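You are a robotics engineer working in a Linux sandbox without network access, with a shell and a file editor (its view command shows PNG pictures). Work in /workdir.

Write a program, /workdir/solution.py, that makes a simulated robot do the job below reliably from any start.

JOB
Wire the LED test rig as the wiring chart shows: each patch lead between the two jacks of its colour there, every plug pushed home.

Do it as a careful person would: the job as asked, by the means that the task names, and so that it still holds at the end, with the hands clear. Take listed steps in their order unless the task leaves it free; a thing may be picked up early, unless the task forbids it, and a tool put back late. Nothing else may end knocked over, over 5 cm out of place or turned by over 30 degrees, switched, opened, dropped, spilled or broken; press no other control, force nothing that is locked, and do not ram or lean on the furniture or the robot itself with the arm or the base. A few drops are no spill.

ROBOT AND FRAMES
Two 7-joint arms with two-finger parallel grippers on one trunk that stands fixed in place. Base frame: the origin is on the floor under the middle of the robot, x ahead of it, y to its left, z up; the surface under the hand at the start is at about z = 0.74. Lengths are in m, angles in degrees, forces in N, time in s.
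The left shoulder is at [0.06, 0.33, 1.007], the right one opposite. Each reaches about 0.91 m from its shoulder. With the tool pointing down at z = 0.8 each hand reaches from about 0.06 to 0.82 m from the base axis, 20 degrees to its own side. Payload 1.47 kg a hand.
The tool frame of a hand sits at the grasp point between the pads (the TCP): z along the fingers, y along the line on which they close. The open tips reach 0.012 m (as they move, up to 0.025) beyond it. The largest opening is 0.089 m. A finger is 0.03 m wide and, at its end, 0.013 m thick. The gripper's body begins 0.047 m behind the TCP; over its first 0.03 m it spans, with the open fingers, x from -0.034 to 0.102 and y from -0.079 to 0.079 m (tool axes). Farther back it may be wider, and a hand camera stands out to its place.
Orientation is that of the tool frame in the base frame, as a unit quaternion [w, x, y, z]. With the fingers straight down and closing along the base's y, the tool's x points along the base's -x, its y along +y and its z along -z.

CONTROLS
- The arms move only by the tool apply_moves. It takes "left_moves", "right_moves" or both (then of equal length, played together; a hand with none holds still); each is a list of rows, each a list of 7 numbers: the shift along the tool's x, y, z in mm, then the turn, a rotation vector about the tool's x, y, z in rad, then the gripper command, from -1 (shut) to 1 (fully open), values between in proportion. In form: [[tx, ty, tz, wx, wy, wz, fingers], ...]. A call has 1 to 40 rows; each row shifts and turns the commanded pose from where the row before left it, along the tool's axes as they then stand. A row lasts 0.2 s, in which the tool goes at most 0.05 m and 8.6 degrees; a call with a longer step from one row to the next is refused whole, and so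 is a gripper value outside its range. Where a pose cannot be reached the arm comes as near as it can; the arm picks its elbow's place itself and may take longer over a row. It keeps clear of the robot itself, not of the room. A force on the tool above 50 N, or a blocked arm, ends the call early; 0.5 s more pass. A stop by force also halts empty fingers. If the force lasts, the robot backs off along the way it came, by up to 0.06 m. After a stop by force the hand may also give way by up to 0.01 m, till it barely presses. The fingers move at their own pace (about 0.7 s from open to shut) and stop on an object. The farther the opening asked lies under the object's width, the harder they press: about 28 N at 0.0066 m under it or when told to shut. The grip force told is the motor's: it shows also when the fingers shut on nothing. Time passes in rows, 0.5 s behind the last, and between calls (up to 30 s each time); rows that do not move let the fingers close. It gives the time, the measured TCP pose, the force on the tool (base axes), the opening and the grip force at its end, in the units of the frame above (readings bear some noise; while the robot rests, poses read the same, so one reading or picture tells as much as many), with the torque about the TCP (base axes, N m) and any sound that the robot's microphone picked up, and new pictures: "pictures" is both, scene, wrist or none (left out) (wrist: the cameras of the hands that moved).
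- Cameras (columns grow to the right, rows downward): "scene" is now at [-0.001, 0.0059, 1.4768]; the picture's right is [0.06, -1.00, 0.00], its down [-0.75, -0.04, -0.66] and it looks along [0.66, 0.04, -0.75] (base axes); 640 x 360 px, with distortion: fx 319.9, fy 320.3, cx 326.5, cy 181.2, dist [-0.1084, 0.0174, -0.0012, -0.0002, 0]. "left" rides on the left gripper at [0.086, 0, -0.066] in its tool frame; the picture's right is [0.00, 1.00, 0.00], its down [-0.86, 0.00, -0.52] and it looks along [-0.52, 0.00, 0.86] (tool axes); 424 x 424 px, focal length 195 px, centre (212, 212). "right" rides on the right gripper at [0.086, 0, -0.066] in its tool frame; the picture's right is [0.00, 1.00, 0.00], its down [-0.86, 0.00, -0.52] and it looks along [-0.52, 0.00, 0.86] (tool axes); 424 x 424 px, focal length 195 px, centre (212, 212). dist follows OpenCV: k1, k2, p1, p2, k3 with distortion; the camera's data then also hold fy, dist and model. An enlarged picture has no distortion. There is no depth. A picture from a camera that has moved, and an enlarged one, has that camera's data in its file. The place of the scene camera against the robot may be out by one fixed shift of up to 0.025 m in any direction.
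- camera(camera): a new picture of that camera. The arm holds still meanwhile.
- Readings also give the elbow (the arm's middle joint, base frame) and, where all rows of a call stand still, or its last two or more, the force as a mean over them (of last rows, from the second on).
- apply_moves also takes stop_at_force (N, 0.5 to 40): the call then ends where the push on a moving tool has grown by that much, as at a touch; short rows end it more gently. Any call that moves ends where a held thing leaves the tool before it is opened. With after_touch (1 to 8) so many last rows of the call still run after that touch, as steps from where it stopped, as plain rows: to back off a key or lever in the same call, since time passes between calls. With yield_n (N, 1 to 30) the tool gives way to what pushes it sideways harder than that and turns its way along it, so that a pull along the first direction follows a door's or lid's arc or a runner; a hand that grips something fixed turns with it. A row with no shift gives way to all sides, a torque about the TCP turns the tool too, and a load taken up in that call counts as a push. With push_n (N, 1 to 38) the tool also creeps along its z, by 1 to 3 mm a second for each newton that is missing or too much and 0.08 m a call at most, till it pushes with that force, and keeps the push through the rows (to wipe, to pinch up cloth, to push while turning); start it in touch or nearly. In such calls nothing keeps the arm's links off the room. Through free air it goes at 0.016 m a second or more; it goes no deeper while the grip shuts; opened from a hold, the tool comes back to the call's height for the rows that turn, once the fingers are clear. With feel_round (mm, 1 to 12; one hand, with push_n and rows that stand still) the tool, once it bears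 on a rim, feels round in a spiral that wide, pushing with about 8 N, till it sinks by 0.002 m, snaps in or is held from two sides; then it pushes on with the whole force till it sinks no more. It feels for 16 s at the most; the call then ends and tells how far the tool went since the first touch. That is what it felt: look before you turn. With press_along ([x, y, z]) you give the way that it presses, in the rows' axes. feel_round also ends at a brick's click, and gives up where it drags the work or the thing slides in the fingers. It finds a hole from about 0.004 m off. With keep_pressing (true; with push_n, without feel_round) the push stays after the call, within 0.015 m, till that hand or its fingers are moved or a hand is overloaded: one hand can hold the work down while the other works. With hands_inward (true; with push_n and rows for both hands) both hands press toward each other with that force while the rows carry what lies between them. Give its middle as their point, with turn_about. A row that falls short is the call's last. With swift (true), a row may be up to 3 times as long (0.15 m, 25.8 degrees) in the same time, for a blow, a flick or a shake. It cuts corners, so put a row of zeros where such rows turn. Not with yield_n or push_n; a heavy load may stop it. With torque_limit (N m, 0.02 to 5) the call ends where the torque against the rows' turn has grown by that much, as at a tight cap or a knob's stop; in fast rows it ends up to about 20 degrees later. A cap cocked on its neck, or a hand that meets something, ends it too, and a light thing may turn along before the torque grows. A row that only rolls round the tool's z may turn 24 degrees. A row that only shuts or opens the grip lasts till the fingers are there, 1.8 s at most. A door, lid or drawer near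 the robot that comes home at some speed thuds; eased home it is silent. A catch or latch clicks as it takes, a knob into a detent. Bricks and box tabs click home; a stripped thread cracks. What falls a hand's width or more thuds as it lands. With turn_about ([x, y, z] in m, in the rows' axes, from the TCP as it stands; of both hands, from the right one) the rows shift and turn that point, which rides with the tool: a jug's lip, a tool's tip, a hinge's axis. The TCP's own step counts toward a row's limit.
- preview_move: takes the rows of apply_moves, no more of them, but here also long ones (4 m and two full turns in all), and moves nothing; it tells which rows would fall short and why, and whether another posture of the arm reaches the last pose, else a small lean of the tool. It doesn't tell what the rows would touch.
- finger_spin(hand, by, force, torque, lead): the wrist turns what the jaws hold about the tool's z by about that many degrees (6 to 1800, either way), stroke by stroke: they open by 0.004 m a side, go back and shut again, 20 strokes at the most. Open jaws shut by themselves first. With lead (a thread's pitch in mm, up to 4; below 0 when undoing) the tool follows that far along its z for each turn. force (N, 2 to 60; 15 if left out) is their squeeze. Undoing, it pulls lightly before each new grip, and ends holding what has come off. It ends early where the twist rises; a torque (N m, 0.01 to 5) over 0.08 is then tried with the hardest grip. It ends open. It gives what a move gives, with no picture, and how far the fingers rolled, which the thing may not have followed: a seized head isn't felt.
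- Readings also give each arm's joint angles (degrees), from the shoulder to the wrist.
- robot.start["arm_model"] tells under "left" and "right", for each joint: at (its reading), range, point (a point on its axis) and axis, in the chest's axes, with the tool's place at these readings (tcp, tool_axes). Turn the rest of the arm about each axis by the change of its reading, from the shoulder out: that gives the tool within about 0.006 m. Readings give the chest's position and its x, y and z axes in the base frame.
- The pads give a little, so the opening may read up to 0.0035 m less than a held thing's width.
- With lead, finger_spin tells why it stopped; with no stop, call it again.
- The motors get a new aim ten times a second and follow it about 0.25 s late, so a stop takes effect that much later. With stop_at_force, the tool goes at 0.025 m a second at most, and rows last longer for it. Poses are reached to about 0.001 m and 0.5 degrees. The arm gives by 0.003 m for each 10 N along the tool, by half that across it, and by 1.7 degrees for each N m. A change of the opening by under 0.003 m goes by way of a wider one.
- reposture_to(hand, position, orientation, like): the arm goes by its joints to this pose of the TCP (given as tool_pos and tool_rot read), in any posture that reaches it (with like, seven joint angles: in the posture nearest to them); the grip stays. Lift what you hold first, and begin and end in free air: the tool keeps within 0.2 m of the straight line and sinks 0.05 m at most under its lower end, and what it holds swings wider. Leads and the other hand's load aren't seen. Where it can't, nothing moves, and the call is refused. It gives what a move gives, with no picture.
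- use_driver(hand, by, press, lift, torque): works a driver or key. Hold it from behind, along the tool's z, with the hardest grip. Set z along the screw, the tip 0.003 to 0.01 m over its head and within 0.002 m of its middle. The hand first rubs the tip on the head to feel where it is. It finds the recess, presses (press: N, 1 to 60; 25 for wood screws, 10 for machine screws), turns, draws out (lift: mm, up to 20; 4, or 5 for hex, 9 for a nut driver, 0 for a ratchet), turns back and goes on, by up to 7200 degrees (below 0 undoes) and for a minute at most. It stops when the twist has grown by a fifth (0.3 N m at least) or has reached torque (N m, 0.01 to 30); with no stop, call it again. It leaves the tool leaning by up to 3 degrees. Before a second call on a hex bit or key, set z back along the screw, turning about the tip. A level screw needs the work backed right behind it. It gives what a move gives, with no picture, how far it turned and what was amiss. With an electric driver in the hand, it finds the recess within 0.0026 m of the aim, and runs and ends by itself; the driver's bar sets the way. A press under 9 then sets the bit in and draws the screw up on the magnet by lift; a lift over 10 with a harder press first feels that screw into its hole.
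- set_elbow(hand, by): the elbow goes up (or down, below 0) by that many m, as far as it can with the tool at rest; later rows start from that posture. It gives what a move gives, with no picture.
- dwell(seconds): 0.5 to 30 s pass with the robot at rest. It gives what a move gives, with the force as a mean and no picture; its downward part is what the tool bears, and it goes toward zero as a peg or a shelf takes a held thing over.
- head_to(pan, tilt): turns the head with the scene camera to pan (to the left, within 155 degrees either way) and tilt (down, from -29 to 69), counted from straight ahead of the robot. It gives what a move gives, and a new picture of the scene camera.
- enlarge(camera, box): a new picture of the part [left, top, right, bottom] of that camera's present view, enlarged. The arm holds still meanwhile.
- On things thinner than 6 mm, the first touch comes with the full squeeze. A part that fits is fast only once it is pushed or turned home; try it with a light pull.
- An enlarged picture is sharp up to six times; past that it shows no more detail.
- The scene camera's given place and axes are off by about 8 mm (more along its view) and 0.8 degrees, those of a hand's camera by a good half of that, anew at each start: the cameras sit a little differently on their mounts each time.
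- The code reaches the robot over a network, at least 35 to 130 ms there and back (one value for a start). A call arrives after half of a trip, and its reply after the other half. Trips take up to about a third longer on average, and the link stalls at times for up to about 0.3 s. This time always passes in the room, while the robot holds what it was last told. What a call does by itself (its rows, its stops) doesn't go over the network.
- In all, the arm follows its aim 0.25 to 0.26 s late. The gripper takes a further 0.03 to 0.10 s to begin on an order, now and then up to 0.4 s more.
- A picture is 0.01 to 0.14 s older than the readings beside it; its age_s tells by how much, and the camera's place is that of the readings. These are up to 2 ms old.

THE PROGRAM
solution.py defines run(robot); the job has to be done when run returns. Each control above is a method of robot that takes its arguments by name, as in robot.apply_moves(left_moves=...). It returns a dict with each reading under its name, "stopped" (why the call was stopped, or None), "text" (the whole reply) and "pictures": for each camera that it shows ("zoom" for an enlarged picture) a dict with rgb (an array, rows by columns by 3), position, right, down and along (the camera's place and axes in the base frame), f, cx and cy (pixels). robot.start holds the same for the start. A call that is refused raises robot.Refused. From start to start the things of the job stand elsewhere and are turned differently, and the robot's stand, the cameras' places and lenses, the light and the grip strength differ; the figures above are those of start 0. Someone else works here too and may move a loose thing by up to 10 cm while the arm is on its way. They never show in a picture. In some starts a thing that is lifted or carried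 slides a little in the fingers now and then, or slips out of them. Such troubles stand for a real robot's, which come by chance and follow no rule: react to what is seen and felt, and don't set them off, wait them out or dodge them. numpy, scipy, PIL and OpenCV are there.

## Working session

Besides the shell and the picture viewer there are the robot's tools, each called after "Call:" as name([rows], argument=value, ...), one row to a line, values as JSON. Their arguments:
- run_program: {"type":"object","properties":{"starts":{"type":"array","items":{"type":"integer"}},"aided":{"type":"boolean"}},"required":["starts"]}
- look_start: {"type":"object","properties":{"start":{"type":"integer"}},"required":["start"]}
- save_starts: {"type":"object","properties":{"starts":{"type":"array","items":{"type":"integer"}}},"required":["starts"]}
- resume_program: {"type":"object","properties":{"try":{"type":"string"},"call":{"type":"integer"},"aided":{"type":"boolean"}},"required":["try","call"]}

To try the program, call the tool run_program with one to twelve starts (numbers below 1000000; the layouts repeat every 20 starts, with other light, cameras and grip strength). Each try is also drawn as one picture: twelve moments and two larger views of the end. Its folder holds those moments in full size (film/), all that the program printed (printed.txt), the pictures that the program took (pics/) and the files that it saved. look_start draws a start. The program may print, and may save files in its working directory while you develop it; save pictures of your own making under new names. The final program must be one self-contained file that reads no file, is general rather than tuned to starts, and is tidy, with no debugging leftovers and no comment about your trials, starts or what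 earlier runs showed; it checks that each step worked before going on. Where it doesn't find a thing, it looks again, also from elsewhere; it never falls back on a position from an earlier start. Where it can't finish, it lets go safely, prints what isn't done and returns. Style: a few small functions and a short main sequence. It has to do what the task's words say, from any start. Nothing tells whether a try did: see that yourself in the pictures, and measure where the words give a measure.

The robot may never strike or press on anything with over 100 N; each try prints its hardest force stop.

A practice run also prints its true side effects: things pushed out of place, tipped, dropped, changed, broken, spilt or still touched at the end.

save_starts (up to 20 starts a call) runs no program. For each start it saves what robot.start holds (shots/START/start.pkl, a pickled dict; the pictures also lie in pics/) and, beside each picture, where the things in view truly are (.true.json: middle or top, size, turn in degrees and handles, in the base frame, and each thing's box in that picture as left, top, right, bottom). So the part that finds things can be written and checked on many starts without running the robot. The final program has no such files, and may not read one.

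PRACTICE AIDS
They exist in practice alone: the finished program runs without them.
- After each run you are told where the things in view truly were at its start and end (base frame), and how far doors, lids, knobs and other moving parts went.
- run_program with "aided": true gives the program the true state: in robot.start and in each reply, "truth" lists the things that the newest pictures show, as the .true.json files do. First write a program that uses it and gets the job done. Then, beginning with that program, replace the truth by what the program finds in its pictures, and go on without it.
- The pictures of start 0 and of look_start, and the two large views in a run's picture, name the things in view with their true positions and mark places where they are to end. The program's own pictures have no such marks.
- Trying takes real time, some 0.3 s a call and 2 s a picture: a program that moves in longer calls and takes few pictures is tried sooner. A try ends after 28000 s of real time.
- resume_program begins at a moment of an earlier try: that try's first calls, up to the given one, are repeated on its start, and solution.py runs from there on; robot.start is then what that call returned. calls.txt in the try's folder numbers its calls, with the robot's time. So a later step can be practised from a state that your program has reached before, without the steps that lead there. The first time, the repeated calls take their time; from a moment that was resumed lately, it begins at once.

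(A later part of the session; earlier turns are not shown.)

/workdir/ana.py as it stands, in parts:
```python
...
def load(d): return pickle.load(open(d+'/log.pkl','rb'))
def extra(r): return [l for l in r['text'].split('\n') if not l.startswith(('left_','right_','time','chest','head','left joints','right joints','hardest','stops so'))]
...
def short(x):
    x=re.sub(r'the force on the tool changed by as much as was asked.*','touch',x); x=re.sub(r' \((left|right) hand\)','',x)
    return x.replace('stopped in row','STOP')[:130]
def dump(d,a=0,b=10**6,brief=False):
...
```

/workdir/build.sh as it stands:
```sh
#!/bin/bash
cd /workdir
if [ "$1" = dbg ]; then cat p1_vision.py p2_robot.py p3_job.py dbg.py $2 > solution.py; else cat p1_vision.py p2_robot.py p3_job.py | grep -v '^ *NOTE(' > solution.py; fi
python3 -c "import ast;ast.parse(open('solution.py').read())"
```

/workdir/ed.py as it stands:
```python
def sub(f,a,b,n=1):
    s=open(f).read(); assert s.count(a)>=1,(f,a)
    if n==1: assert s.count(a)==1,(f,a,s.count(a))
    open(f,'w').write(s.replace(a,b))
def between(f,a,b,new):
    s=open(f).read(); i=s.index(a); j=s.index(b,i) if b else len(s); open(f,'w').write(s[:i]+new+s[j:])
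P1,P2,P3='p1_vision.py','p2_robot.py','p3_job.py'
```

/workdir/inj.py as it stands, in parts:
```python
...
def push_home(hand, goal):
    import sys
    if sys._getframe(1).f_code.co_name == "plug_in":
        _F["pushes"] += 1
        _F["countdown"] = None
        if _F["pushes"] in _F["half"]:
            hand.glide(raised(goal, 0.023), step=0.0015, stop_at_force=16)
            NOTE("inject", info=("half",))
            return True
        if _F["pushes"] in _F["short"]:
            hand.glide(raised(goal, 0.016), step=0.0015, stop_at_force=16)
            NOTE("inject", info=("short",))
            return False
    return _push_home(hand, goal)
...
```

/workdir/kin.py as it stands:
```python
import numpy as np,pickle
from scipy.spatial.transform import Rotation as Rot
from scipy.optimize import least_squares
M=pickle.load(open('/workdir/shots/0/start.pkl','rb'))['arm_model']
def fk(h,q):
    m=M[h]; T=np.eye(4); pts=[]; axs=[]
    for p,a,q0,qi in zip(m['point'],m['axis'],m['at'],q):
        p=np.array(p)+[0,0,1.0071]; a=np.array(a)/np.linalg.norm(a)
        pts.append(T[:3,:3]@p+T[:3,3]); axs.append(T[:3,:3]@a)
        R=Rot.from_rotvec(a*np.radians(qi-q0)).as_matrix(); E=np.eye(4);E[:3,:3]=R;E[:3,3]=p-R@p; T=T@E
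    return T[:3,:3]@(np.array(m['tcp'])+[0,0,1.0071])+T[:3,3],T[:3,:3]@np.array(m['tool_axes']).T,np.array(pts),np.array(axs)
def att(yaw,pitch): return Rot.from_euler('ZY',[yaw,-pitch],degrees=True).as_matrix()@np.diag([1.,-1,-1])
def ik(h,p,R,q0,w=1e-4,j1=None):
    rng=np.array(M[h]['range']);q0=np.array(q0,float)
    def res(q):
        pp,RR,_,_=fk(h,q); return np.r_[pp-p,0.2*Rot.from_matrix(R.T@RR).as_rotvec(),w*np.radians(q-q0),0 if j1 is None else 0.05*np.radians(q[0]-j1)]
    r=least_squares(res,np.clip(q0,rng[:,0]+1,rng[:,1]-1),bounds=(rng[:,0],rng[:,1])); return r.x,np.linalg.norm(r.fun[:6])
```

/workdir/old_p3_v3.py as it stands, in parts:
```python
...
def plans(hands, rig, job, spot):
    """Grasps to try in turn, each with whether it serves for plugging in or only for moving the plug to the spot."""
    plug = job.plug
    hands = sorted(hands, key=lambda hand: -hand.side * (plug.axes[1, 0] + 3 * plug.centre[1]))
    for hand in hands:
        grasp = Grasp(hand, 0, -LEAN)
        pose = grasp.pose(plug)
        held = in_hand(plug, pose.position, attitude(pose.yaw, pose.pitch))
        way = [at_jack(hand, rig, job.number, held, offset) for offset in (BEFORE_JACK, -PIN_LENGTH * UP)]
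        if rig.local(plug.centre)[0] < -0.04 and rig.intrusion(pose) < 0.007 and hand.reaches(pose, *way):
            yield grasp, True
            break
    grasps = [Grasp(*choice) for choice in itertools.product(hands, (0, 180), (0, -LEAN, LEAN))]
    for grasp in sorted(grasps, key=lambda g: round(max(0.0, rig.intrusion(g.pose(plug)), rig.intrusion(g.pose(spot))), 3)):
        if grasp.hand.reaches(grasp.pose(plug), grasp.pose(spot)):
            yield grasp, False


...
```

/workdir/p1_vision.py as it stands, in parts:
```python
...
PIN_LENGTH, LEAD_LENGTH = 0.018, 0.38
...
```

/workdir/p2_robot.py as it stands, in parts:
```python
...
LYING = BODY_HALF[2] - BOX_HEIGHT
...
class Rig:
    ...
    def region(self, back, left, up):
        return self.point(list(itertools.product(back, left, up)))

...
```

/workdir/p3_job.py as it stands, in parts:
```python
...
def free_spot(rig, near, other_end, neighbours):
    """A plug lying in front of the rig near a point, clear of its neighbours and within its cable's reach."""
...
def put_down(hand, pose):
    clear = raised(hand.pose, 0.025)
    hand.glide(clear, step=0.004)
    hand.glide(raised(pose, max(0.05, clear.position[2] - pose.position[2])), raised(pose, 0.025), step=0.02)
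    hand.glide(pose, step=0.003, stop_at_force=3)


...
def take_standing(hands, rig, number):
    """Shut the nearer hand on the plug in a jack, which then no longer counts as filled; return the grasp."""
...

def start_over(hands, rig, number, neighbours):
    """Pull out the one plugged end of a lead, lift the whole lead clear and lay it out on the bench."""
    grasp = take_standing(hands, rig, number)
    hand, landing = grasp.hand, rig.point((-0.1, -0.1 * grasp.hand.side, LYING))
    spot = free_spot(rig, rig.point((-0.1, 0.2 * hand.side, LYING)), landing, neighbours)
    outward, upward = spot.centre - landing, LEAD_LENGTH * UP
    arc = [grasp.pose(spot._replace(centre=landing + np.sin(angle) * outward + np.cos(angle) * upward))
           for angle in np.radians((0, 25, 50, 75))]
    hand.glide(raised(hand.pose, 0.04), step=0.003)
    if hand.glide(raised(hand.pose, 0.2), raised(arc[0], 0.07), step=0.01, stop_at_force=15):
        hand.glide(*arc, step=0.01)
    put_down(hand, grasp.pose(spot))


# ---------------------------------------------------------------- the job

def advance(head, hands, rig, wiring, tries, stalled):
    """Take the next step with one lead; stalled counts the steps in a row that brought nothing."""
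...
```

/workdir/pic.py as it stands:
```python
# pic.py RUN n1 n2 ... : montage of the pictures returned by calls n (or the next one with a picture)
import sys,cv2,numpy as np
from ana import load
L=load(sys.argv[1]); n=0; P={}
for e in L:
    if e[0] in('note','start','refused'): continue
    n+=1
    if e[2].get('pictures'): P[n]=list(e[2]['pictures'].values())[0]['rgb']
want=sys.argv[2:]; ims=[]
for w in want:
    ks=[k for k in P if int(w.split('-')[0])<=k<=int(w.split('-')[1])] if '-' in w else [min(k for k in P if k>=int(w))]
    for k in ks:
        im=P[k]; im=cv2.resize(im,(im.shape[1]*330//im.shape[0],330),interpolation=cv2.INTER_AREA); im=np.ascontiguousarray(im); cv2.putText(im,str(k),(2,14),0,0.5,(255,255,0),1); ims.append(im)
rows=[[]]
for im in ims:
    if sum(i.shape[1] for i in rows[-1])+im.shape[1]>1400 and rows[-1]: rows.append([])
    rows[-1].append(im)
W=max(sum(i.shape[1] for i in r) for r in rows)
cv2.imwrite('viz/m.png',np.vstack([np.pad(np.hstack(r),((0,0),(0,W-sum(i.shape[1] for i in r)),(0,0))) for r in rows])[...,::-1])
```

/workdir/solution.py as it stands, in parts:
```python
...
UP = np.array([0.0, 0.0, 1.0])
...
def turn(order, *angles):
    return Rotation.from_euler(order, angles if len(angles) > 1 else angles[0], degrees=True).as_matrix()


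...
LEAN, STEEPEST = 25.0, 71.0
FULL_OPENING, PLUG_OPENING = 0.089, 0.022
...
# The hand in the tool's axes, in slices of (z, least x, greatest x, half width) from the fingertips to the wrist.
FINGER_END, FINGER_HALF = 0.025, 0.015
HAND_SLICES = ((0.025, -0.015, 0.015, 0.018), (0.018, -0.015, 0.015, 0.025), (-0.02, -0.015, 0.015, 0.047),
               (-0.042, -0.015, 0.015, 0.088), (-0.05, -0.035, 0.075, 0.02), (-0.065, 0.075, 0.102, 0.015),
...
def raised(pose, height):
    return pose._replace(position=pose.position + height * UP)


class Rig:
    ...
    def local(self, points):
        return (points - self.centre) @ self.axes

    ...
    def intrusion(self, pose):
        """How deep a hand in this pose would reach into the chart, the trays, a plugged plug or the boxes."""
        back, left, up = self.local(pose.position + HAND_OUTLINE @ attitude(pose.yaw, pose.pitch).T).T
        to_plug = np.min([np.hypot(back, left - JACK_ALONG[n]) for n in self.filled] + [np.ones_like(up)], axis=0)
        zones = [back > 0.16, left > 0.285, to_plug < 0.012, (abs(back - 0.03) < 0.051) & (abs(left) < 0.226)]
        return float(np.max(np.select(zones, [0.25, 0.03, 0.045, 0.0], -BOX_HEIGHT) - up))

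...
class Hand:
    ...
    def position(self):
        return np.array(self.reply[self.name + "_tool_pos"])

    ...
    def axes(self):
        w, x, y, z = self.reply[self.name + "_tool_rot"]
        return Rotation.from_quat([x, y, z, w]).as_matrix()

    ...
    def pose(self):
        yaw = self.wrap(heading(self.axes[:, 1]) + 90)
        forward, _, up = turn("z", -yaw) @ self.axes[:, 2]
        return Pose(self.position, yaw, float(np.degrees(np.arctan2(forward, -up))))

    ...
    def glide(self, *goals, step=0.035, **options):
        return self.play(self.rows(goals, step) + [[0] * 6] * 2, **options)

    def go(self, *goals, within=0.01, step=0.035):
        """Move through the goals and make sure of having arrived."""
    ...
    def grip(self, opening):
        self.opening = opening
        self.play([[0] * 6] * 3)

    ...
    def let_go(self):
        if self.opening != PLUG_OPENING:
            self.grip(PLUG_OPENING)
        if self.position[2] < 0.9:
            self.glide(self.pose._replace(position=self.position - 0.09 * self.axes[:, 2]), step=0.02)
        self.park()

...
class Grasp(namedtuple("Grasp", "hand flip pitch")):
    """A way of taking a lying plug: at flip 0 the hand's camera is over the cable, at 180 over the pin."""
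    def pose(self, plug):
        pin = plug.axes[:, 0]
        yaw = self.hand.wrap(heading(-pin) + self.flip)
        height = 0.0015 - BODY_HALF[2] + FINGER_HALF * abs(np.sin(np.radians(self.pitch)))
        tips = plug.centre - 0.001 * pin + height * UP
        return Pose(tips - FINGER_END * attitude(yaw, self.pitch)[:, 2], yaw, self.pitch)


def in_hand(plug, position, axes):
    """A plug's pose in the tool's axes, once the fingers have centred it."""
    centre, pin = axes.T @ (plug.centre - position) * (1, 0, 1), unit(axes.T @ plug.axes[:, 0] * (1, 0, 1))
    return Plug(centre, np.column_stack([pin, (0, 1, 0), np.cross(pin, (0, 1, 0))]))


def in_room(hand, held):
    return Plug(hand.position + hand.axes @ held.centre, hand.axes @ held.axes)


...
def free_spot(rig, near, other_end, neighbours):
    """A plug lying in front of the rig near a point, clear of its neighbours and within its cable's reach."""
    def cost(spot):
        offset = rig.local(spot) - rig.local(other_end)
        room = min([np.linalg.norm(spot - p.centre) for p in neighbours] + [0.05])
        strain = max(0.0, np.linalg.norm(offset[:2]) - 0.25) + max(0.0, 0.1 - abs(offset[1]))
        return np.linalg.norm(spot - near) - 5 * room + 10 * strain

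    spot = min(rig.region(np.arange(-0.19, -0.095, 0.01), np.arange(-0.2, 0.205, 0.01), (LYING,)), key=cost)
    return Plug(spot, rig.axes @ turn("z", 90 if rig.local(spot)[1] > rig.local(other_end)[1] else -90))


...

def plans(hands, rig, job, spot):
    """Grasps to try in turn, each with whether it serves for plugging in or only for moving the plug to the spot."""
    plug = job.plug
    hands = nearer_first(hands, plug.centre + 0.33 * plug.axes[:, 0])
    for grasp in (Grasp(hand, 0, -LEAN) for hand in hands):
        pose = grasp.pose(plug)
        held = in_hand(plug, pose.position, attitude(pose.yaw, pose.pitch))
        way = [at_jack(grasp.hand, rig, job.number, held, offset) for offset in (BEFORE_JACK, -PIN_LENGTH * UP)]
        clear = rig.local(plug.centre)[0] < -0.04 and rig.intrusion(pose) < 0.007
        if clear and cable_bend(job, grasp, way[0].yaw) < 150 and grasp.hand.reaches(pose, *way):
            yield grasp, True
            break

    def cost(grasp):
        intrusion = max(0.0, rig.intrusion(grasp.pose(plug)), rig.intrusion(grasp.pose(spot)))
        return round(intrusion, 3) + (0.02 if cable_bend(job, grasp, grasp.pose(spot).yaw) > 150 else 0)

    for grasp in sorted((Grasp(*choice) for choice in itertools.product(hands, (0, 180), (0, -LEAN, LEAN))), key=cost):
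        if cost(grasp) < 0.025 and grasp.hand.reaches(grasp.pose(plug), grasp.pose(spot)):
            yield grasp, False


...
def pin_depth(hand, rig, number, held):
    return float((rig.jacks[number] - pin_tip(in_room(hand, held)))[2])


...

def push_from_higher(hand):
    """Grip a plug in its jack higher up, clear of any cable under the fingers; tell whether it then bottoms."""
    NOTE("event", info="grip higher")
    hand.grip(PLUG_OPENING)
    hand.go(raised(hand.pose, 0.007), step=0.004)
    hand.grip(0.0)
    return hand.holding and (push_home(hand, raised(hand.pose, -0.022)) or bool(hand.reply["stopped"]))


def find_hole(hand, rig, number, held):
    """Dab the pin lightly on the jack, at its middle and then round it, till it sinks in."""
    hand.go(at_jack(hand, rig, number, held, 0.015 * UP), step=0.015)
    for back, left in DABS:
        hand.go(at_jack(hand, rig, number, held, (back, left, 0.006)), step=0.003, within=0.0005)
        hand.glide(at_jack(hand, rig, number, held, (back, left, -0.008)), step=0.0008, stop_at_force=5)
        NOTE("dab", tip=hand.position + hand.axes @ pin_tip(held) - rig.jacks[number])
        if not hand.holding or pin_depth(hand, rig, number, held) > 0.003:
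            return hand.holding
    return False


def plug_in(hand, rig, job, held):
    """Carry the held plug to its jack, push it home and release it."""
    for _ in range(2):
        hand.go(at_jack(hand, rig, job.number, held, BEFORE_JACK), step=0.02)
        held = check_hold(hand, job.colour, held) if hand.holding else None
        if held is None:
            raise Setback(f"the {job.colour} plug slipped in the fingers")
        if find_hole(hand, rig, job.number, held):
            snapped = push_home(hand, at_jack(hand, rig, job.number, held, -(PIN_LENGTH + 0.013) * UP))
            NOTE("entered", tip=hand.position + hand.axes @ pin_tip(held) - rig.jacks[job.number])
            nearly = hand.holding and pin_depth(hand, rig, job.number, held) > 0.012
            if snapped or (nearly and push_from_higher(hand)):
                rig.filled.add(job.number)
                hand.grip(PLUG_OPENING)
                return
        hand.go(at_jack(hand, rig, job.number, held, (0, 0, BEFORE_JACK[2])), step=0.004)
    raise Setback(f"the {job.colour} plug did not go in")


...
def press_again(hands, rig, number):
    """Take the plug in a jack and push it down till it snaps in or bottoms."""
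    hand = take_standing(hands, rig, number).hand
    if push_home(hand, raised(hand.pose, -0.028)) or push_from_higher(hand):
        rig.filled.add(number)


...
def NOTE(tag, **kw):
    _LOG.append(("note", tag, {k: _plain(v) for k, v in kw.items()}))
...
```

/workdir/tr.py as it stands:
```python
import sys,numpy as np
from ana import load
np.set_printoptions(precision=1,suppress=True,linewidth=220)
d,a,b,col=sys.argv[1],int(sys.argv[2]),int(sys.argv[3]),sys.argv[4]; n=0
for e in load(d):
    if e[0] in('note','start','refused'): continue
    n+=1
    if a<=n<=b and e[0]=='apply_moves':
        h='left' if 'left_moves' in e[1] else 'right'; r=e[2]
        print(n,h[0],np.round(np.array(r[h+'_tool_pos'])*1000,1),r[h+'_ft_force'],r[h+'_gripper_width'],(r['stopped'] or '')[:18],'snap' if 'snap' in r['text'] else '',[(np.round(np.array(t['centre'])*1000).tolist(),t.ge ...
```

```bash
cd /workdir && cat > e4.py <<'EOF'
from ed import *
sub(P3,'''def plans(hands, rig, job, spot):''','''def among_cables(rig, grasp, plug):
    """Whether the hand's camera would come in over the boxes, where it can hook a lead that is plugged in."""
    back, left, _ = rig.local(plug.centre + CAMERA_AHEAD * turn("z", grasp.pose(plug).yaw)[:, 0])
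    return bool(rig.filled and back > -0.028 and abs(left) < 0.25)


def plans(hands, rig, job, spot):''')
sub(P2,'FINGER_END, FINGER_HALF = 0.025, 0.015\n','FINGER_END, FINGER_HALF, CAMERA_AHEAD = 0.025, 0.015, 0.117\n')
sub(P3,'''        clear = rig.local(plug.centre)[0] < -0.04 and rig.intrusion(pose) < 0.007
''','''        clear = rig.local(plug.centre)[0] < -0.04 and rig.intrusion(pose) < 0.007 and not among_cables(rig, grasp, plug)
''')
sub(P3,'''    for grasp in sorted((Grasp(*choice) for choice in itertools.product(hands, (0, 180), (0, -LEAN, LEAN))), key=cost):
''','''    grasps = [Grasp(*choice) for choice in itertools.product(hands, (0, 180), (0, -LEAN, LEAN))]
    for grasp in sorted(grasps, key=lambda grasp: cost(grasp) + 0.012 * among_cables(rig, grasp, plug)):
''')
sub(P3,'''    """A plug lying in front of the rig near a point, clear of its neighbours and within its cable's reach."""''',
'''    """A plug lying in front of the rig a little way from a point, clear of its neighbours, its cable slack."""''')
sub(P3,'return np.linalg.norm(spot - near) - 5 * room + 10 * strain','return abs(np.linalg.norm(spot - near) - 0.03) - 5 * room + 10 * strain')
sub(P3,'np.arange(-0.19, -0.095, 0.01)','np.arange(-0.19, -0.115, 0.01)')
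between(P3,'def push_from_higher(','def find_hole(','''def grip_higher(hand):
    """Grip a plug that stands in its jack higher up, clear of any cable under the fingers."""
    NOTE("event", info="grip higher")
    hand.grip(PLUG_OPENING)
    hand.go(raised(hand.pose, 0.007), step=0.004)
    hand.grip(0.0)


''')
sub(P3,'''            nearly = hand.holding and pin_depth(hand, rig, job.number, held) > 0.012
            if snapped or (nearly and push_from_higher(hand)):
''','''            if not snapped and hand.holding and pin_depth(hand, rig, job.number, held) > 0.012:
                plug = in_room(hand, held)
                grip_higher(hand)
                held = in_hand(plug, hand.position, hand.axes)
                snapped = push_home(hand, raised(hand.pose, -0.022))
            if snapped:
''')
sub(P3,'''    if push_home(hand, raised(hand.pose, -0.028)) or push_from_higher(hand):
        rig.filled.add(number)
''','''    if not push_home(hand, raised(hand.pose, -0.028)):
        grip_higher(hand)
        push_home(hand, raised(hand.pose, -0.022))
    if hand.holding:
        rig.filled.add(number)
''')
sub(P2,'''            self.glide(self.pose._replace(position=self.position - 0.09 * self.axes[:, 2]), step=0.02)
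''','''            away = -self.axes[:, 2] if self.pose.pitch > 45 else UP
            self.glide(self.pose._replace(position=self.position + 0.09 * away), step=0.02)
''')
sub('inj.py','''    if sys._getframe(1).f_code.co_name == "plug_in":''','''    if sys._getframe(1).f_code.co_name == "plug_in" and goal.position[2] < hand.position[2] - 0.0225:''')
EOF
python3 e4.py; ./build.sh; awk 'length>120{print FILENAME": "FNR": "length": "$0}' solution.py;  N=200 python3 rep.py runs/024_start30 | cut -c1-150 | awk '!/out of re/ && !/ home /' | head -50
```

```text
== runs/024_start30 down [1, 3, 0, 7, 0, 0, 2, -1, -1, 1, 2, 17, 1, 0, 0, 0, -1, 11, 1, 0, 1, -1] tip [-17, -13, -18, -16, -18, -15, -18, -7, -16, -17
   86 r ('green', 7) SLID [ 0.9 -0.2  2.5] tilt 90 F [0.9, -0.8, 0.1] z 0.820
   90 ('green', 7) inject ('drop', 3, 7)
   97 ('green', 7) setback the green plug slipped in the fingers
   108 ('green', 7) event ('replan', 0, array([-10.,   7.,  12.]), array([-0.7, -0.4, -0.6]))
   140 ('green', 7) setback the green plug slipped in the fingers
   173 ('green', 7) inject ('short',)
   173 ('green', 7) event grip higher
   176 r ('green', 7) SLID [-3.1 -0.8  2.7] tilt 1 F [-0.3, -0.9, 0.9] z 0.826
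   298 ('blue', 1) inject ('drop', 10, 15)
   298 ('blue', 1) setback the blue plug slipped in the fingers
   305 ('blue', 1) event ('right', 0, 0, 0.0, array([-86., 171., -41.]), -157, array([-100.,  170.,  -41.]))
   343 ('blue', 1) event ('replan', 1, array([ 0., -0., -0.]), array([-0.7,  0.7,  0. ]))
   349 ('blue', 1) event ('left', 0, 0, -0.001, array([-116.,  180.,  -41.]), 136, array([-120.,  180.,  -41.]))
   368 ('blue', 1) event ('start over', 'blue')
   371 r ('blue', 1) SLID [-6.7 -0.6 13.8] tilt 1 F [-0.5, 2.8, -0.2] z 0.822
   372 r ('blue', 1) heard: pop
   379 r ('blue', 1) SLID [ 38.6 -39.3 -18.5] tilt 80 F [0.8, -0.2, 0.4] z 0.771
   401 r ('blue', 3) SLID [-49.5  38.2  24.5] tilt 90 F [0.5, 0.3, 0.2] z 0.821
   406 ('blue', 3) setback the blue plug slipped in the fingers
   432 ('blue', 3) event grip higher
   435 r ('blue', 3) SLID [-7.5 -0.5  2.9] tilt 1 F [0.4, -0.5, 0.4] z 0.825
   442 ('blue', 1) setback a grasp was not found
   490 ('yellow', 6) inject ('half',)
   511 ('yellow', 6) event ('doubt', 6)
   526 ('blue', 1) setback a grasp was not found
   533 ('blue', 1) setback a grasp was not found
   549 ('blue', 1) setback a grasp was not found
   556 ('blue', 1) event ('start over', 'blue')
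   591 ('blue', 3) event ('right', 0, 0, -0.002, array([-117., -155.,  -41.]), -151, array([-120.,  -30.,  -41.]))
   593 ('blue', 3) setback the blue plug was not where it had been seen
   616 ('blue', 3) event ('right', 0, 0, -0.002, array([-117., -157.,  -41.]), -150, array([-120.,  -30.,  -41.]))
   618 ('blue', 3) setback the blue plug was not where it had been seen
   638 ('blue', 3) event ('right', 0, 0, -0.002, array([-108., -156.,  -41.]), -145, array([-110.,  -30.,  -41.]))
   640 ('blue', 3) setback the blue plug was not where it had been seen
   650 ('blue', 1) setback a grasp was not found
   680 ('blue', 3) event ('replan', 1, array([ 2., -0.,  5.]), array([-0.7,  0.7,  0.3]))
   686 ('blue', 3) event ('right', 0, 0, -0.006, array([-108., -149.,  -35.]), 135, array([-110.,  -30.,  -41.]))
   696 ('blue', 3) setback the blue plug was not where it had been seen
   718 ('blue', 3) event ('right', 0, 0, -0.002, array([-110., -155.,  -41.]), -157, array([-110.,  -30.,  -41.]))
   751 ('blue', 3) event ('right', 180, 0, -0.002, array([-109., -142.,  -41.]), 43, array([-110., -140.,  -41.]))
```

```bash
cd /workdir && python3 pic.py runs/024_start30 352 386 440 584 593 640 696 >/dev/null
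```

```text
(no output)
```

View /workdir/viz/m.png

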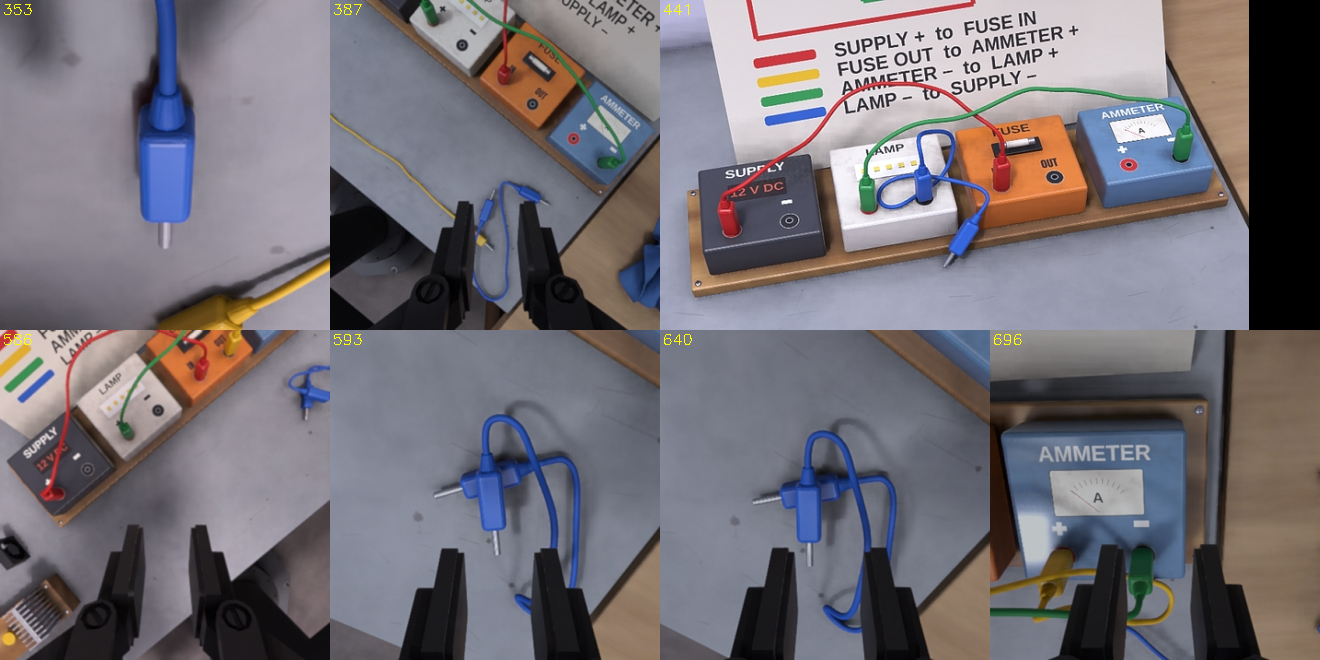

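```bash
cd /workdir && cat > e5.py <<'EOF'
from ed import *
between(P3,'def start_over(','''

# ---------------------------------------------------------------- the job''','''def start_over(hands, rig, number, neighbours):
    """Pull out the one plugged end of a lead, lift the whole lead clear and draw it out along the bench."""
    grasp = take_standing(hands, rig, number)
    hand = grasp.hand
    landing, middle, end = rig.region((-0.14,), hand.side * np.array((-0.13, 0.0, 0.2)), (LYING,))
    spot = free_spot(rig, end, middle, neighbours)
    first, last = grasp.pose(spot._replace(centre=landing)), grasp.pose(spot)
    hand.glide(raised(hand.pose, 0.04), step=0.003)
    if hand.glide(raised(hand.pose, 0.2), raised(first, LEAD_LENGTH + 0.06), step=0.01, stop_at_force=15):
        hand.glide(raised(first, 0.14), raised(last, 0.06), step=0.01)
    put_down(hand, last)
''')
EOF
python3 e5.py; cat > inj2.py <<'EOF'


# ---- forced start_over (development only)
_done = set()
_advance = advance
def advance(head, hands, rig, wiring, tries, stalled):
    for colour, pair in wiring.items():
        if len(rig.filled.intersection(pair)) == 1 and colour not in _done and colour in ("red", "blue"):
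            _done.add(colour)
            return _advance(head, hands, rig, wiring, tries, 3)
    return _advance(head, hands, rig, wiring, tries, stalled)
EOF
./build.sh dbg inj2.py
```

```text
(no output)
```

Call:
run_program(starts=[36,38,39], aided=true)

```text
start 36: the program ran to its end; ended at 810 s after 398 calls; force stops 0; side effects: none; picture: runs/025_start36/film.png
truly, at the start (base frame, m): red patch lead middle [0.536, -0.024, 0.743]; red banana plug middle [0.535, 0.169, 0.746], turned -81.0 degrees; red banana plug middle [0.537, -0.216, 0.746], turned -79.0 degrees; yellow patch lead middle [0.446, -0.037, 0.743]; yellow banana plug middle [0.458, 0.155, 0.746], turned -110.0 degrees; yellow banana plug middle [0.434, -0.229, 0.746], turned -83.0 degrees; green patch lead middle [0.584, -0.03, 0.743]; green banana plug middle [0.583, 0.163, 0.746], turned -76.0 degrees; green banana plug middle [0.585, -0.222, 0.746], turned -73.0 degrees; blue patch lead middle [0.492, -0.008, 0.743]; blue banana plug middle [0.493, 0.184, 0.746], turned -109.0 degrees; blue banana plug middle [0.489, -0.201, 0.746], turned -77.0 degrees; smoothing capacitor middle [0.465, 0.276, 0.765], turned -90.0 degrees; heat sink middle [0.545, 0.28, 0.791], turned -90.0 degrees; smoothing capacitor middle [0.465, 0.33, 0.765], turned -90.0 degrees; fuse carrier middle [0.545, 0.333, 0.765], turned -90.0 degrees
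truly, at the end (base frame, m): red patch lead middle [0.65, 0.05, 0.817]; red banana plug middle [0.646, 0.163, 0.795], turned -6.0 degrees; red banana plug middle [0.646, -0.069, 0.795], turned -171.0 degrees; yellow patch lead middle [0.641, -0.095, 0.827]; yellow banana plug middle [0.646, -0.117, 0.795], turned -14.0 degrees; yellow banana plug middle [0.646, -0.185, 0.795], turned 7.0 degrees; green patch lead middle [0.657, -0.092, 0.858]; green banana plug middle [0.646, 0.047, 0.795], turned -10.0 degrees; green banana plug middle [0.646, -0.233, 0.795], turned -176.0 degrees; blue patch lead middle [0.634, 0.03, 0.811]; blue banana plug middle [0.646, 0.115, 0.795], turned 81.0 degrees; blue banana plug middle [0.646, -0.001, 0.798], turned -165.0 degrees; yellow duster middle [0.399, -0.441, 0.761]; square rectifier middle [0.465, 0.384, 0.755], turned -90.0 degrees; smoothing capacitor middle [0.465, 0.33, 0.765], turned -90.0 degrees; cube relay middle [0.545, 0.384, 0.78], turned -90.0 degrees
All four leads are plugged in.

start 38: the program ran to its end; ended at 1220 s after 622 calls; force stops 0; side effects: none; picture: runs/025_start38/film.png
truly, at the start (base frame, m): red patch lead middle [0.483, 0.0, 0.743]; red banana plug middle [0.478, 0.192, 0.746], turned -80.0 degrees; red banana plug middle [0.486, -0.193, 0.746], turned -78.0 degrees; yellow patch lead middle [0.412, 0.02, 0.743]; yellow banana plug middle [0.41, 0.213, 0.746], turned -106.0 degrees; yellow banana plug middle [0.414, -0.172, 0.746], turned -79.0 degrees; green patch lead middle [0.526, 0.008, 0.743]; green banana plug middle [0.533, 0.2, 0.746], turned -79.0 degrees; green banana plug middle [0.518, -0.184, 0.746], turned -75.0 degrees; blue patch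 lead middle [0.448, -0.018, 0.743]; blue banana plug middle [0.442, 0.174, 0.746], turned -107.0 degrees; blue banana plug middle [0.453, -0.21, 0.746], turned -75.0 degrees; heat sink middle [0.495, 0.28, 0.791], turned -90.0 degrees; smoothing capacitor middle [0.415, 0.276, 0.765], turned -90.0 degrees; smoothing capacitor middle [0.415, 0.33, 0.765], turned -90.0 degrees; fuse carrier middle [0.495, 0.333, 0.765], turned -90.0 degrees
truly, at the end (base frame, m): red patch lead middle [0.592, 0.055, 0.828]; red banana plug middle [0.596, 0.163, 0.795], turned -8.0 degrees; red banana plug middle [0.596, -0.069, 0.795], turned -170.0 degrees; yellow patch lead middle [0.59, -0.195, 0.822]; yellow banana plug middle [0.596, -0.117, 0.795], turned -14.0 degrees; yellow banana plug middle [0.596, -0.185, 0.795], turned -174.0 degrees; green patch lead middle [0.607, -0.092, 0.859]; green banana plug middle [0.596, 0.047, 0.795], turned -11.0 degrees; green banana plug middle [0.596, -0.233, 0.795], turned -176.0 degrees; blue patch lead middle [0.577, 0.064, 0.806]; blue banana plug middle [0.596, 0.115, 0.795], turned -10.0 degrees; blue banana plug middle [0.596, -0.001, 0.795], turned -166.0 degrees; yellow duster middle [0.349, -0.441, 0.761]; cube relay middle [0.495, 0.384, 0.78], turned -90.0 degrees; square rectifier middle [0.415, 0.384, 0.755], turned -90.0 degrees; smoothing capacitor middle [0.415, 0.33, 0.765], turned -90.0 degrees
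Trying again: the red plug could not be taken.
Trying again: the red plug could not be taken.
Trying again: the red plug could not be taken.
Trying again: a grasp was not found.
Trying again: a grasp was not found.
Trying again: a grasp was not found.
All four leads are plugged in.

start 39: the program ran to its end; ended at 2185 s after 1151 calls; force stops 0; side effects: none; picture: runs/025_start39/film.png
truly, at the start (base frame, m): red patch lead middle [0.482, 0.037, 0.743]; red banana plug middle [0.476, 0.23, 0.746], turned -79.0 degrees; red banana plug middle [0.488, -0.155, 0.746], turned -77.0 degrees; yellow patch lead middle [0.382, 0.044, 0.743]; yellow banana plug middle [0.376, 0.237, 0.746], turned -105.0 degrees; yellow banana plug middle [0.387, -0.148, 0.746], turned -78.0 degrees; green patch lead middle [0.529, 0.005, 0.743]; green banana plug middle [0.529, 0.198, 0.746], turned -77.0 degrees; green banana plug middle [0.528, -0.187, 0.746], turned -73.0 degrees; blue patch lead middle [0.434, -0.002, 0.743]; blue banana plug middle [0.429, 0.191, 0.746], turned -107.0 degrees; blue banana plug middle [0.439, -0.194, 0.746], turned -75.0 degrees; heat sink middle [0.495, 0.33, 0.791], turned -90.0 degrees; smoothing capacitor middle [0.415, 0.326, 0.765], turned -90.0 degrees; smoothing capacitor middle [0.415, 0.38, 0.765], turned -90.0 degrees; fuse carrier middle [0.495, 0.383, 0.765], turned -90.0 degrees
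truly, at the end (base frame, m): red patch lead middle [0.598, 0.096, 0.83]; red banana plug middle [0.596, 0.213, 0.795], turned -4.0 degrees; red banana plug middle [0.596, -0.019, 0.795], turned -167.0 degrees; yellow patch lead middle [0.592, -0.153, 0.833]; yellow banana plug middle [0.596, -0.067, 0.795], turned -15.0 degrees; yellow banana plug middle [0.596, -0.135, 0.795], turned -172.0 degrees; green patch lead middle [0.608, -0.043, 0.857]; green banana plug middle [0.596, 0.097, 0.795], turned -10.0 degrees; green banana plug middle [0.596, -0.183, 0.795], turned -174.0 degrees; blue patch lead middle [0.528, 0.097, 0.781]; blue banana plug middle [0.596, 0.165, 0.795], turned -69.0 degrees; blue banana plug middle [0.465, 0.059, 0.746], turned -15.0 degrees; smoothing capacitor middle [0.415, 0.38, 0.765], turned -90.0 degrees; yellow duster middle [0.348, -0.391, 0.761]; cube relay middle [0.495, 0.434, 0.78], turned -90.0 degrees; square rectifier middle [0.415, 0.434, 0.755], turned -90.0 degrees
Trying again: a grasp was not found.
Trying again: a grasp was not found.
Trying again: a grasp was not found.
Trying again: the blue plug could not be taken.
Trying again: the blue plug slipped in the fingers.
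Trying again: a grasp was not found.
Trying again: the blue plug slipped in the fingers.
Trying again: a grasp was not found.
Trying again: a grasp was not found.
Trying again: the blue plug slipped in the fingers.
Trying again: the blue plug slipped in the fingers.
Trying again: the blue plug could not be taken.
Trying again: the blue plug could not be taken.
Trying again: a plug was no longer in its jack.
Trying again: the blue plug slipped in the fingers.
Trying again: the blue plug slipped in the fingers.
Trying again: the blue plug could not be taken.
Trying again: the blue plug slipped in the fingers.
Trying again: the blue plug slipped in the fingers.
Trying again: the blue plug could not be taken.
Trying again: the blue plug slipped in the fingers.
Trying again: the blue plug slipped in the fingers.
Not fully plugged in: blue.
```

```bash
cd /workdir && N=200 python3 rep.py runs/025_start36 | cut -c1-150 | awk '!/out of re/' | head -30; cat > zt.py <<'EOF'
import sys,numpy as np
from ana import load,extra
d,col=sys.argv[1],sys.argv[2]; n=0; last=None; job=None
for e in load(d):
    if e[0]=='note' and e[1]=='job': job=e[2]['info']
    if e[0] in('note','start','refused'): continue
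    n+=1
    cur=sorted((round(t['centre'][1]*1000),round(t['centre'][2]*1000)) for t in e[2].get('truth',[]) if t['name']==col+' banana plug' and 0.79<t['centre'][2]<0.803 and t.get('tilt',99)<10)
    snd=[l for l in extra(e[2]) if 'heard' in l]
    if (cur!=last and cur) or (snd and job and job[0]==col): print(n,e[0],job,cur,snd)
    if cur: last=cur
EOF
python3 zt.py runs/025_start36 blue
```

```text
== runs/025_start36 down [3, 0, 3, 0, 0, 0, 1, -1, 1, 0, 0, 1, 1] tip [-18, -19, -19, -18, -17, -15, -17, -15, -17, -18, -19]
   136 ('red', 4) event ('start over', 'red')
   139 r ('red', 4) SLID [-11.3  -0.    5.6] tilt 1 F [-0.2, -1.4, 1.8] z 0.826
   140 r ('red', 4) heard: pop
   222 ('blue', 3) event grip higher
   225 r ('blue', 3) SLID [-4.6  0.4  3.9] tilt 1 F [-0.6, 0.3, -0.5] z 0.823
   242 ('blue', 3) event ('start over', 'blue')
   245 r ('blue', 3) SLID [-3.5  0.1  1.4] tilt 1 F [-0.4, 0.0, 0.8] z 0.826
   246 r ('blue', 3) heard: pop
   286 ('blue', 3) home ('green', 2, 0.62, 4)
   287 ('blue', 3) home ('green', 2, 0.7, 3)
   314 ('blue', 1) home ('green', 2, 0.77, 4)
   317 ('yellow', 5) event ('right', 180, 0, -0.001, array([-142.,  173.,  -41.]), 170, array([-160.,  150.,  -41.]))
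   384 ('yellow', 6) home ('red', 4, 0.89, 6)
   385 ('yellow', 6) home ('red', 4, 0.85, 6)
   389 ('yellow', 6) home ('red', 4, 0.82, 7)
   393 ('yellow', 6) home ('red', 4, 0.77, 7)
   397 ('yellow', 6) home ('green', 2, 0.89, 4)
222 apply_moves ('blue', 3) [(-1, 797)] []
236 apply_moves ('blue', 3) [(-1, 796)] ['heard: snap']
246 apply_moves ('blue', 3) [] ['heard: pop']
281 apply_moves ('blue', 3) [(-1, 797)] ['heard: snap']
308 apply_moves ('blue', 1) [(-1, 798)] []
309 apply_moves ('blue', 1) [(-1, 798), (115, 795)] ['heard: snap']
```

```bash
cd /workdir && N=300 python3 rep.py runs/025_start39 | cut -c1-150 | awk '!/out of re/ && !/ home /' | head -64
```

```text
== runs/025_start39 down [2, -1, 4, 0, 0, 0, 2, 0, 0, 0, 1, 1, 0, 7, 1, 1, 0, 0, 0, 0, 0, 1, 0, 0, 0, 0, 0] tip [-18, -18, -18, -16, -18, -15, -16, -1
   160 ('red', 4) event ('start over', 'red')
   163 r ('red', 4) SLID [-9.3  0.5  4.6] tilt 1 F [0.1, -0.1, 0.8] z 0.825
   164 r ('red', 4) heard: pop
   241 ('blue', 3) event grip higher
   244 r ('blue', 3) SLID [-4.6  0.7  2.6] tilt 1 F [-0.5, -0.4, 0.0] z 0.822
   262 ('blue', 3) event ('start over', 'blue')
   265 l ('blue', 3) SLID [-4.  -1.4  0.6] tilt 1 F [-1.2, -1.9, 2.4] z 0.825
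   266 l ('blue', 3) heard: pop
   302 ('blue', 3) setback a grasp was not found
   304 ('blue', 3) setback a grasp was not found
   315 ('blue', 3) setback a grasp was not found
   317 ('blue', 3) event ('start over', 'blue')
   321 l ('blue', 3) heard: pop
   340 ('blue', 1) event ('replan', 0, array([ -3., -13.,  10.]), array([-0.3, -0.9, -0.2]))
   344 ('blue', 1) event ('right', 0, 0, -0.011, array([-177.,  186.,  -31.]), -109, array([-190.,  160.,  -41.]))
   348 ('blue', 1) event ('replan', 0, array([ 2., 13., -9.]), array([0.3, 0.9, 0. ]))
   356 ('blue', 1) event ('replan', 0, array([ -2., -12.,  11.]), array([-0.3, -0.9, -0.2]))
   359 ('blue', 1) setback the blue plug could not be taken
   452 ('blue', 1) setback the blue plug slipped in the fingers
   474 ('blue', 1) event ('replan', 1, array([ 4.,  7., 11.]), array([ 0. ,  0.9, -0.4]))
   480 ('blue', 1) event ('left', 0, 0, -0.013, array([-151.,  185.,  -30.]), 90, array([-140.,  160.,  -41.]))
   488 ('blue', 1) event ('replan', 1, array([-12.,   2., -10.]), array([0.9, 0.3, 0.3]))
   493 ('blue', 1) event ('left', 0, 0, -0.003, array([-163.,  187.,  -39.]), 20, array([-190.,  200.,  -41.]))
   528 ('blue', 3) setback a grasp was not found
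   607 l ('blue', 3) SLID [-0.2  0.1 -2.3] tilt 0 F [3.5, -0.5, 0.6] z 0.822
   607 ('blue', 3) event grip higher
   610 l ('blue', 3) SLID [-3.5 -0.3  5.6] tilt 0 F [-0.1, 0.6, -0.4] z 0.829
   617 ('blue', 3) setback the blue plug slipped in the fingers
   624 ('blue', 3) setback a grasp was not found
   636 ('blue', 3) setback a grasp was not found
   639 ('blue', 3) event ('start over', 'blue')
   643 l ('blue', 3) heard: pop
   695 ('blue', 1) setback the blue plug slipped in the fingers
   755 ('blue', 3) setback the blue plug slipped in the fingers
   770 ('blue', 3) event ('replan', 0, array([-2., 15., 10.]), array([-0.1,  0.9, -0.3]))
   778 ('blue', 3) event ('replan', 0, array([  1., -19.,  -5.]), array([ 0. , -1. , -0.2]))
   786 ('blue', 3) event ('replan', 0, array([ 0., 15.,  9.]), array([-0.1,  0.9, -0.4]))
   789 ('blue', 3) setback the blue plug could not be taken
   806 ('blue', 3) event ('replan', 0, array([-1., 17., 12.]), array([-0.1,  0.9, -0.4]))
   814 ('blue', 3) event ('replan', 0, array([  1., -20.,  -6.]), array([ 0. , -1. , -0.2]))
   822 ('blue', 3) event ('replan', 0, array([-1., 19.,  6.]), array([-0.2,  0.9, -0.3]))
   825 ('blue', 3) setback the blue plug could not be taken
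   831 ('blue', 3) event ('start over', 'blue')
   834 l ('blue', 3) force [-8.9, 0.6, 5.2]
   834 ('blue', 3) setback a plug was no longer in its jack
   845 ('blue', 3) event ('right', 0, 25.0, -0.002, array([-88.,  64., -41.]), -94, array([-120.,   50.,  -41.]))
   878 ('blue', 3) setback the blue plug slipped in the fingers
   909 ('blue', 3) setback the blue plug slipped in the fingers
   921 ('blue', 1) event ('left', 0, 0, -0.002, array([  7., 152.,   6.]), -164, array([-120.,  160.,  -41.]))
   925 ('blue', 1) event ('replan', 0, array([-13.,  -4.,   6.]), array([ 0.9,  0.3, -0.3]))
   928 ('blue', 1) event ('left', 0, 0, -0.008, array([ -5., 148.,  13.]), 17, array([-120.,  160.,  -41.]))
   932 ('blue', 1) event ('replan', 0, array([10.,  3.,  1.]), array([-0.9, -0.3, -0.3]))
   937 ('blue', 1) event ('left', 0, 0, -0.009, array([  4., 151.,  13.]), -162, array([-120.,  160.,  -41.]))
   941 ('blue', 1) event ('replan', 0, array([-10.,  -3.,  -0.]), array([ 0.9,  0.3, -0.4]))
   943 ('blue', 1) setback the blue plug could not be taken
   959 ('blue', 3) event ('replan', 0, array([0., 9., 6.]), array([-0. ,  1. , -0.2]))
   967 ('blue', 3) event ('replan', 0, array([ 0., -9., -5.]), array([ 0., -1.,  0.]))
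   984 ('blue', 3) setback the blue plug slipped in the fingers
   987 r ('blue', 3) heard: thud
   999 ('blue', 3) event ('left', 180, 0, -0.002, array([-67.,  18., -41.]), -167, array([-120.,   20.,  -41.]))
   1054 ('blue', 3) event grip higher
   1057 r ('blue', 3) SLID [-4.3  0.1  2.9] tilt 1 F [-1.0, 0.2, 0.1] z 0.822
   1058 r ('blue', 3) SLID [ 0.5 -0.  -2.6] tilt 1 F [0.7, 0.0, 0.1] z 0.820
```

```bash
cd /workdir && python3 tr.py runs/025_start36 219 237 blue | cut -c1-190 | sed 's/stopped in row/ST/'; python3 tr.py runs/025_start36 279 283 blue | cut -c1-190; python3 pic.py runs/025_start36 204 241 286-292 384-397 >/dev/null
```

```text
219 r [624.9  -5.8 838.4] [0.5, 0.5, -0.3] 0.0132   [([479.0, 198.0, 746.0], 90), ([647.0, -1.0, 818.0], 0)]
220 r [623.8  -5.5 838.2] [0.2, -0.3, -0.7] 0.0132   [([479.0, 198.0, 746.0], 90), ([646.0, -1.0, 818.0], 1)]
221 r [623.6  -5.9 826. ] [-1.0, -0.7, 3.7] 0.0126   [([479.0, 198.0, 746.0], 90), ([646.0, -1.0, 806.0], 0)]
222 r [623.3  -5.2 817. ] [0.0, -0.9, 2.7] 0.0132 ST 16   [([479.0, 198.0, 746.0], 90), ([646.0, -1.0, 797.0], 0)]
223 r [623.4  -5.4 816. ] [0.0, 0.1, -0.7] 0.0219   [([478.0, 198.0, 746.0], 90), ([646.0, -1.0, 797.0], 1)]
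224 r [622.6  -5.1 823.2] [-0.1, -0.3, -0.1] 0.0219   [([478.0, 198.0, 746.0], 90), ([646.0, -1.0, 797.0], 1)]
225 r [622.6  -5.2 823. ] [-0.6, 0.3, -0.5] 0.0129   [([478.0, 198.0, 746.0], 90), ([646.0, -1.0, 797.0], 1)]
226 r [623.1  -5.4 822.5] [0.2, 0.5, 1.6] 0.0134 ST 9 (  [([478.0, 198.0, 746.0], 90), ([646.0, -1.0, 797.0], 0)]
227 r [624.6  -5.2 857.4] [0.0, 0.7, 0.3] 0.0127   [([478.0, 198.0, 746.0], 90), ([647.0, -1.0, 831.0], 2)]
228 r [552.7  -6.9 859.2] [0.4, -0.5, 0.3] 0.0127   [([478.0, 198.0, 746.0], 90), ([575.0, -2.0, 833.0], 1)]
230 r [624.1  -4.1 854.1] [0.2, 0.7, 0.9] 0.0127   [([478.0, 198.0, 746.0], 90), ([647.0, 1.0, 828.0], 1)]
231 r [623.7  -6.6 843.7] [0.4, -0.6, -0.1] 0.0127   [([478.0, 198.0, 746.0], 90), ([647.0, -2.0, 818.0], 0)]
232 r [623.9  -5.4 844.8] [0.0, -0.7, -0.6] 0.0127   [([478.0, 198.0, 746.0], 90), ([647.0, -1.0, 819.0], 1)]
233 r [623.9  -5.4 844.8] [0.4, 0.1, -0.8] 0.0127   [([478.0, 198.0, 746.0], 90), ([647.0, -1.0, 819.0], 1)]
234 r [623.9  -6.6 844.5] [-0.2, 0.0, -0.1] 0.0127   [([478.0, 198.0, 746.0], 90), ([647.0, -2.0, 819.0], 1)]
235 r [623.1  -5.3 831.9] [2.2, -1.5, 2.9] 0.0127   [([478.0, 198.0, 746.0], 90), ([646.0, -1.0, 806.0], 0)]
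236 r [622.8  -5.2 821.1] [0.4, -2.1, 2.5] 0.0132 ST 16  snap [([478.0, 198.0, 746.0], 90), ([646.0, -1.0, 796.0], 0)]
237 r [621.9  -4.2 820.4] [0.4, -0.4, 0.4] 0.022   [([478.0, 199.0, 746.0], 90), ([646.0, -1.0, 796.0], 1)]
279 r [622.2  -6.3 838.3] [0.8, 0.1, -0.9] 0.0134   [([515.0, 130.0, 746.0], 90), ([648.0, 0.0, 818.0], 2)]
280 r [621.5  -7.  826.9] [-0.3, 0.2, 2.2] 0.0131   [([515.0, 130.0, 746.0], 90), ([647.0, -1.0, 806.0], 2)]
281 r [621.6  -6.4 817. ] [-0.8, -0.1, 3.5] 0.0131 stopped in row 16  snap [([515.0, 131.0, 746.0], 90), ([647.0, -1.0, 797.0], 3)]
282 r [621.6  -7.6 815.7] [0.0, -0.3, 0.1] 0.0219   [([515.0, 131.0, 746.0], 90), ([646.0, -1.0, 797.0], 1)]
283 r [541.3 -23.8 854.2] [0.7, -1.1, -0.1] 0.0219   [([515.0, 131.0, 746.0], 90), ([646.0, -1.0, 797.0], 1)]
```

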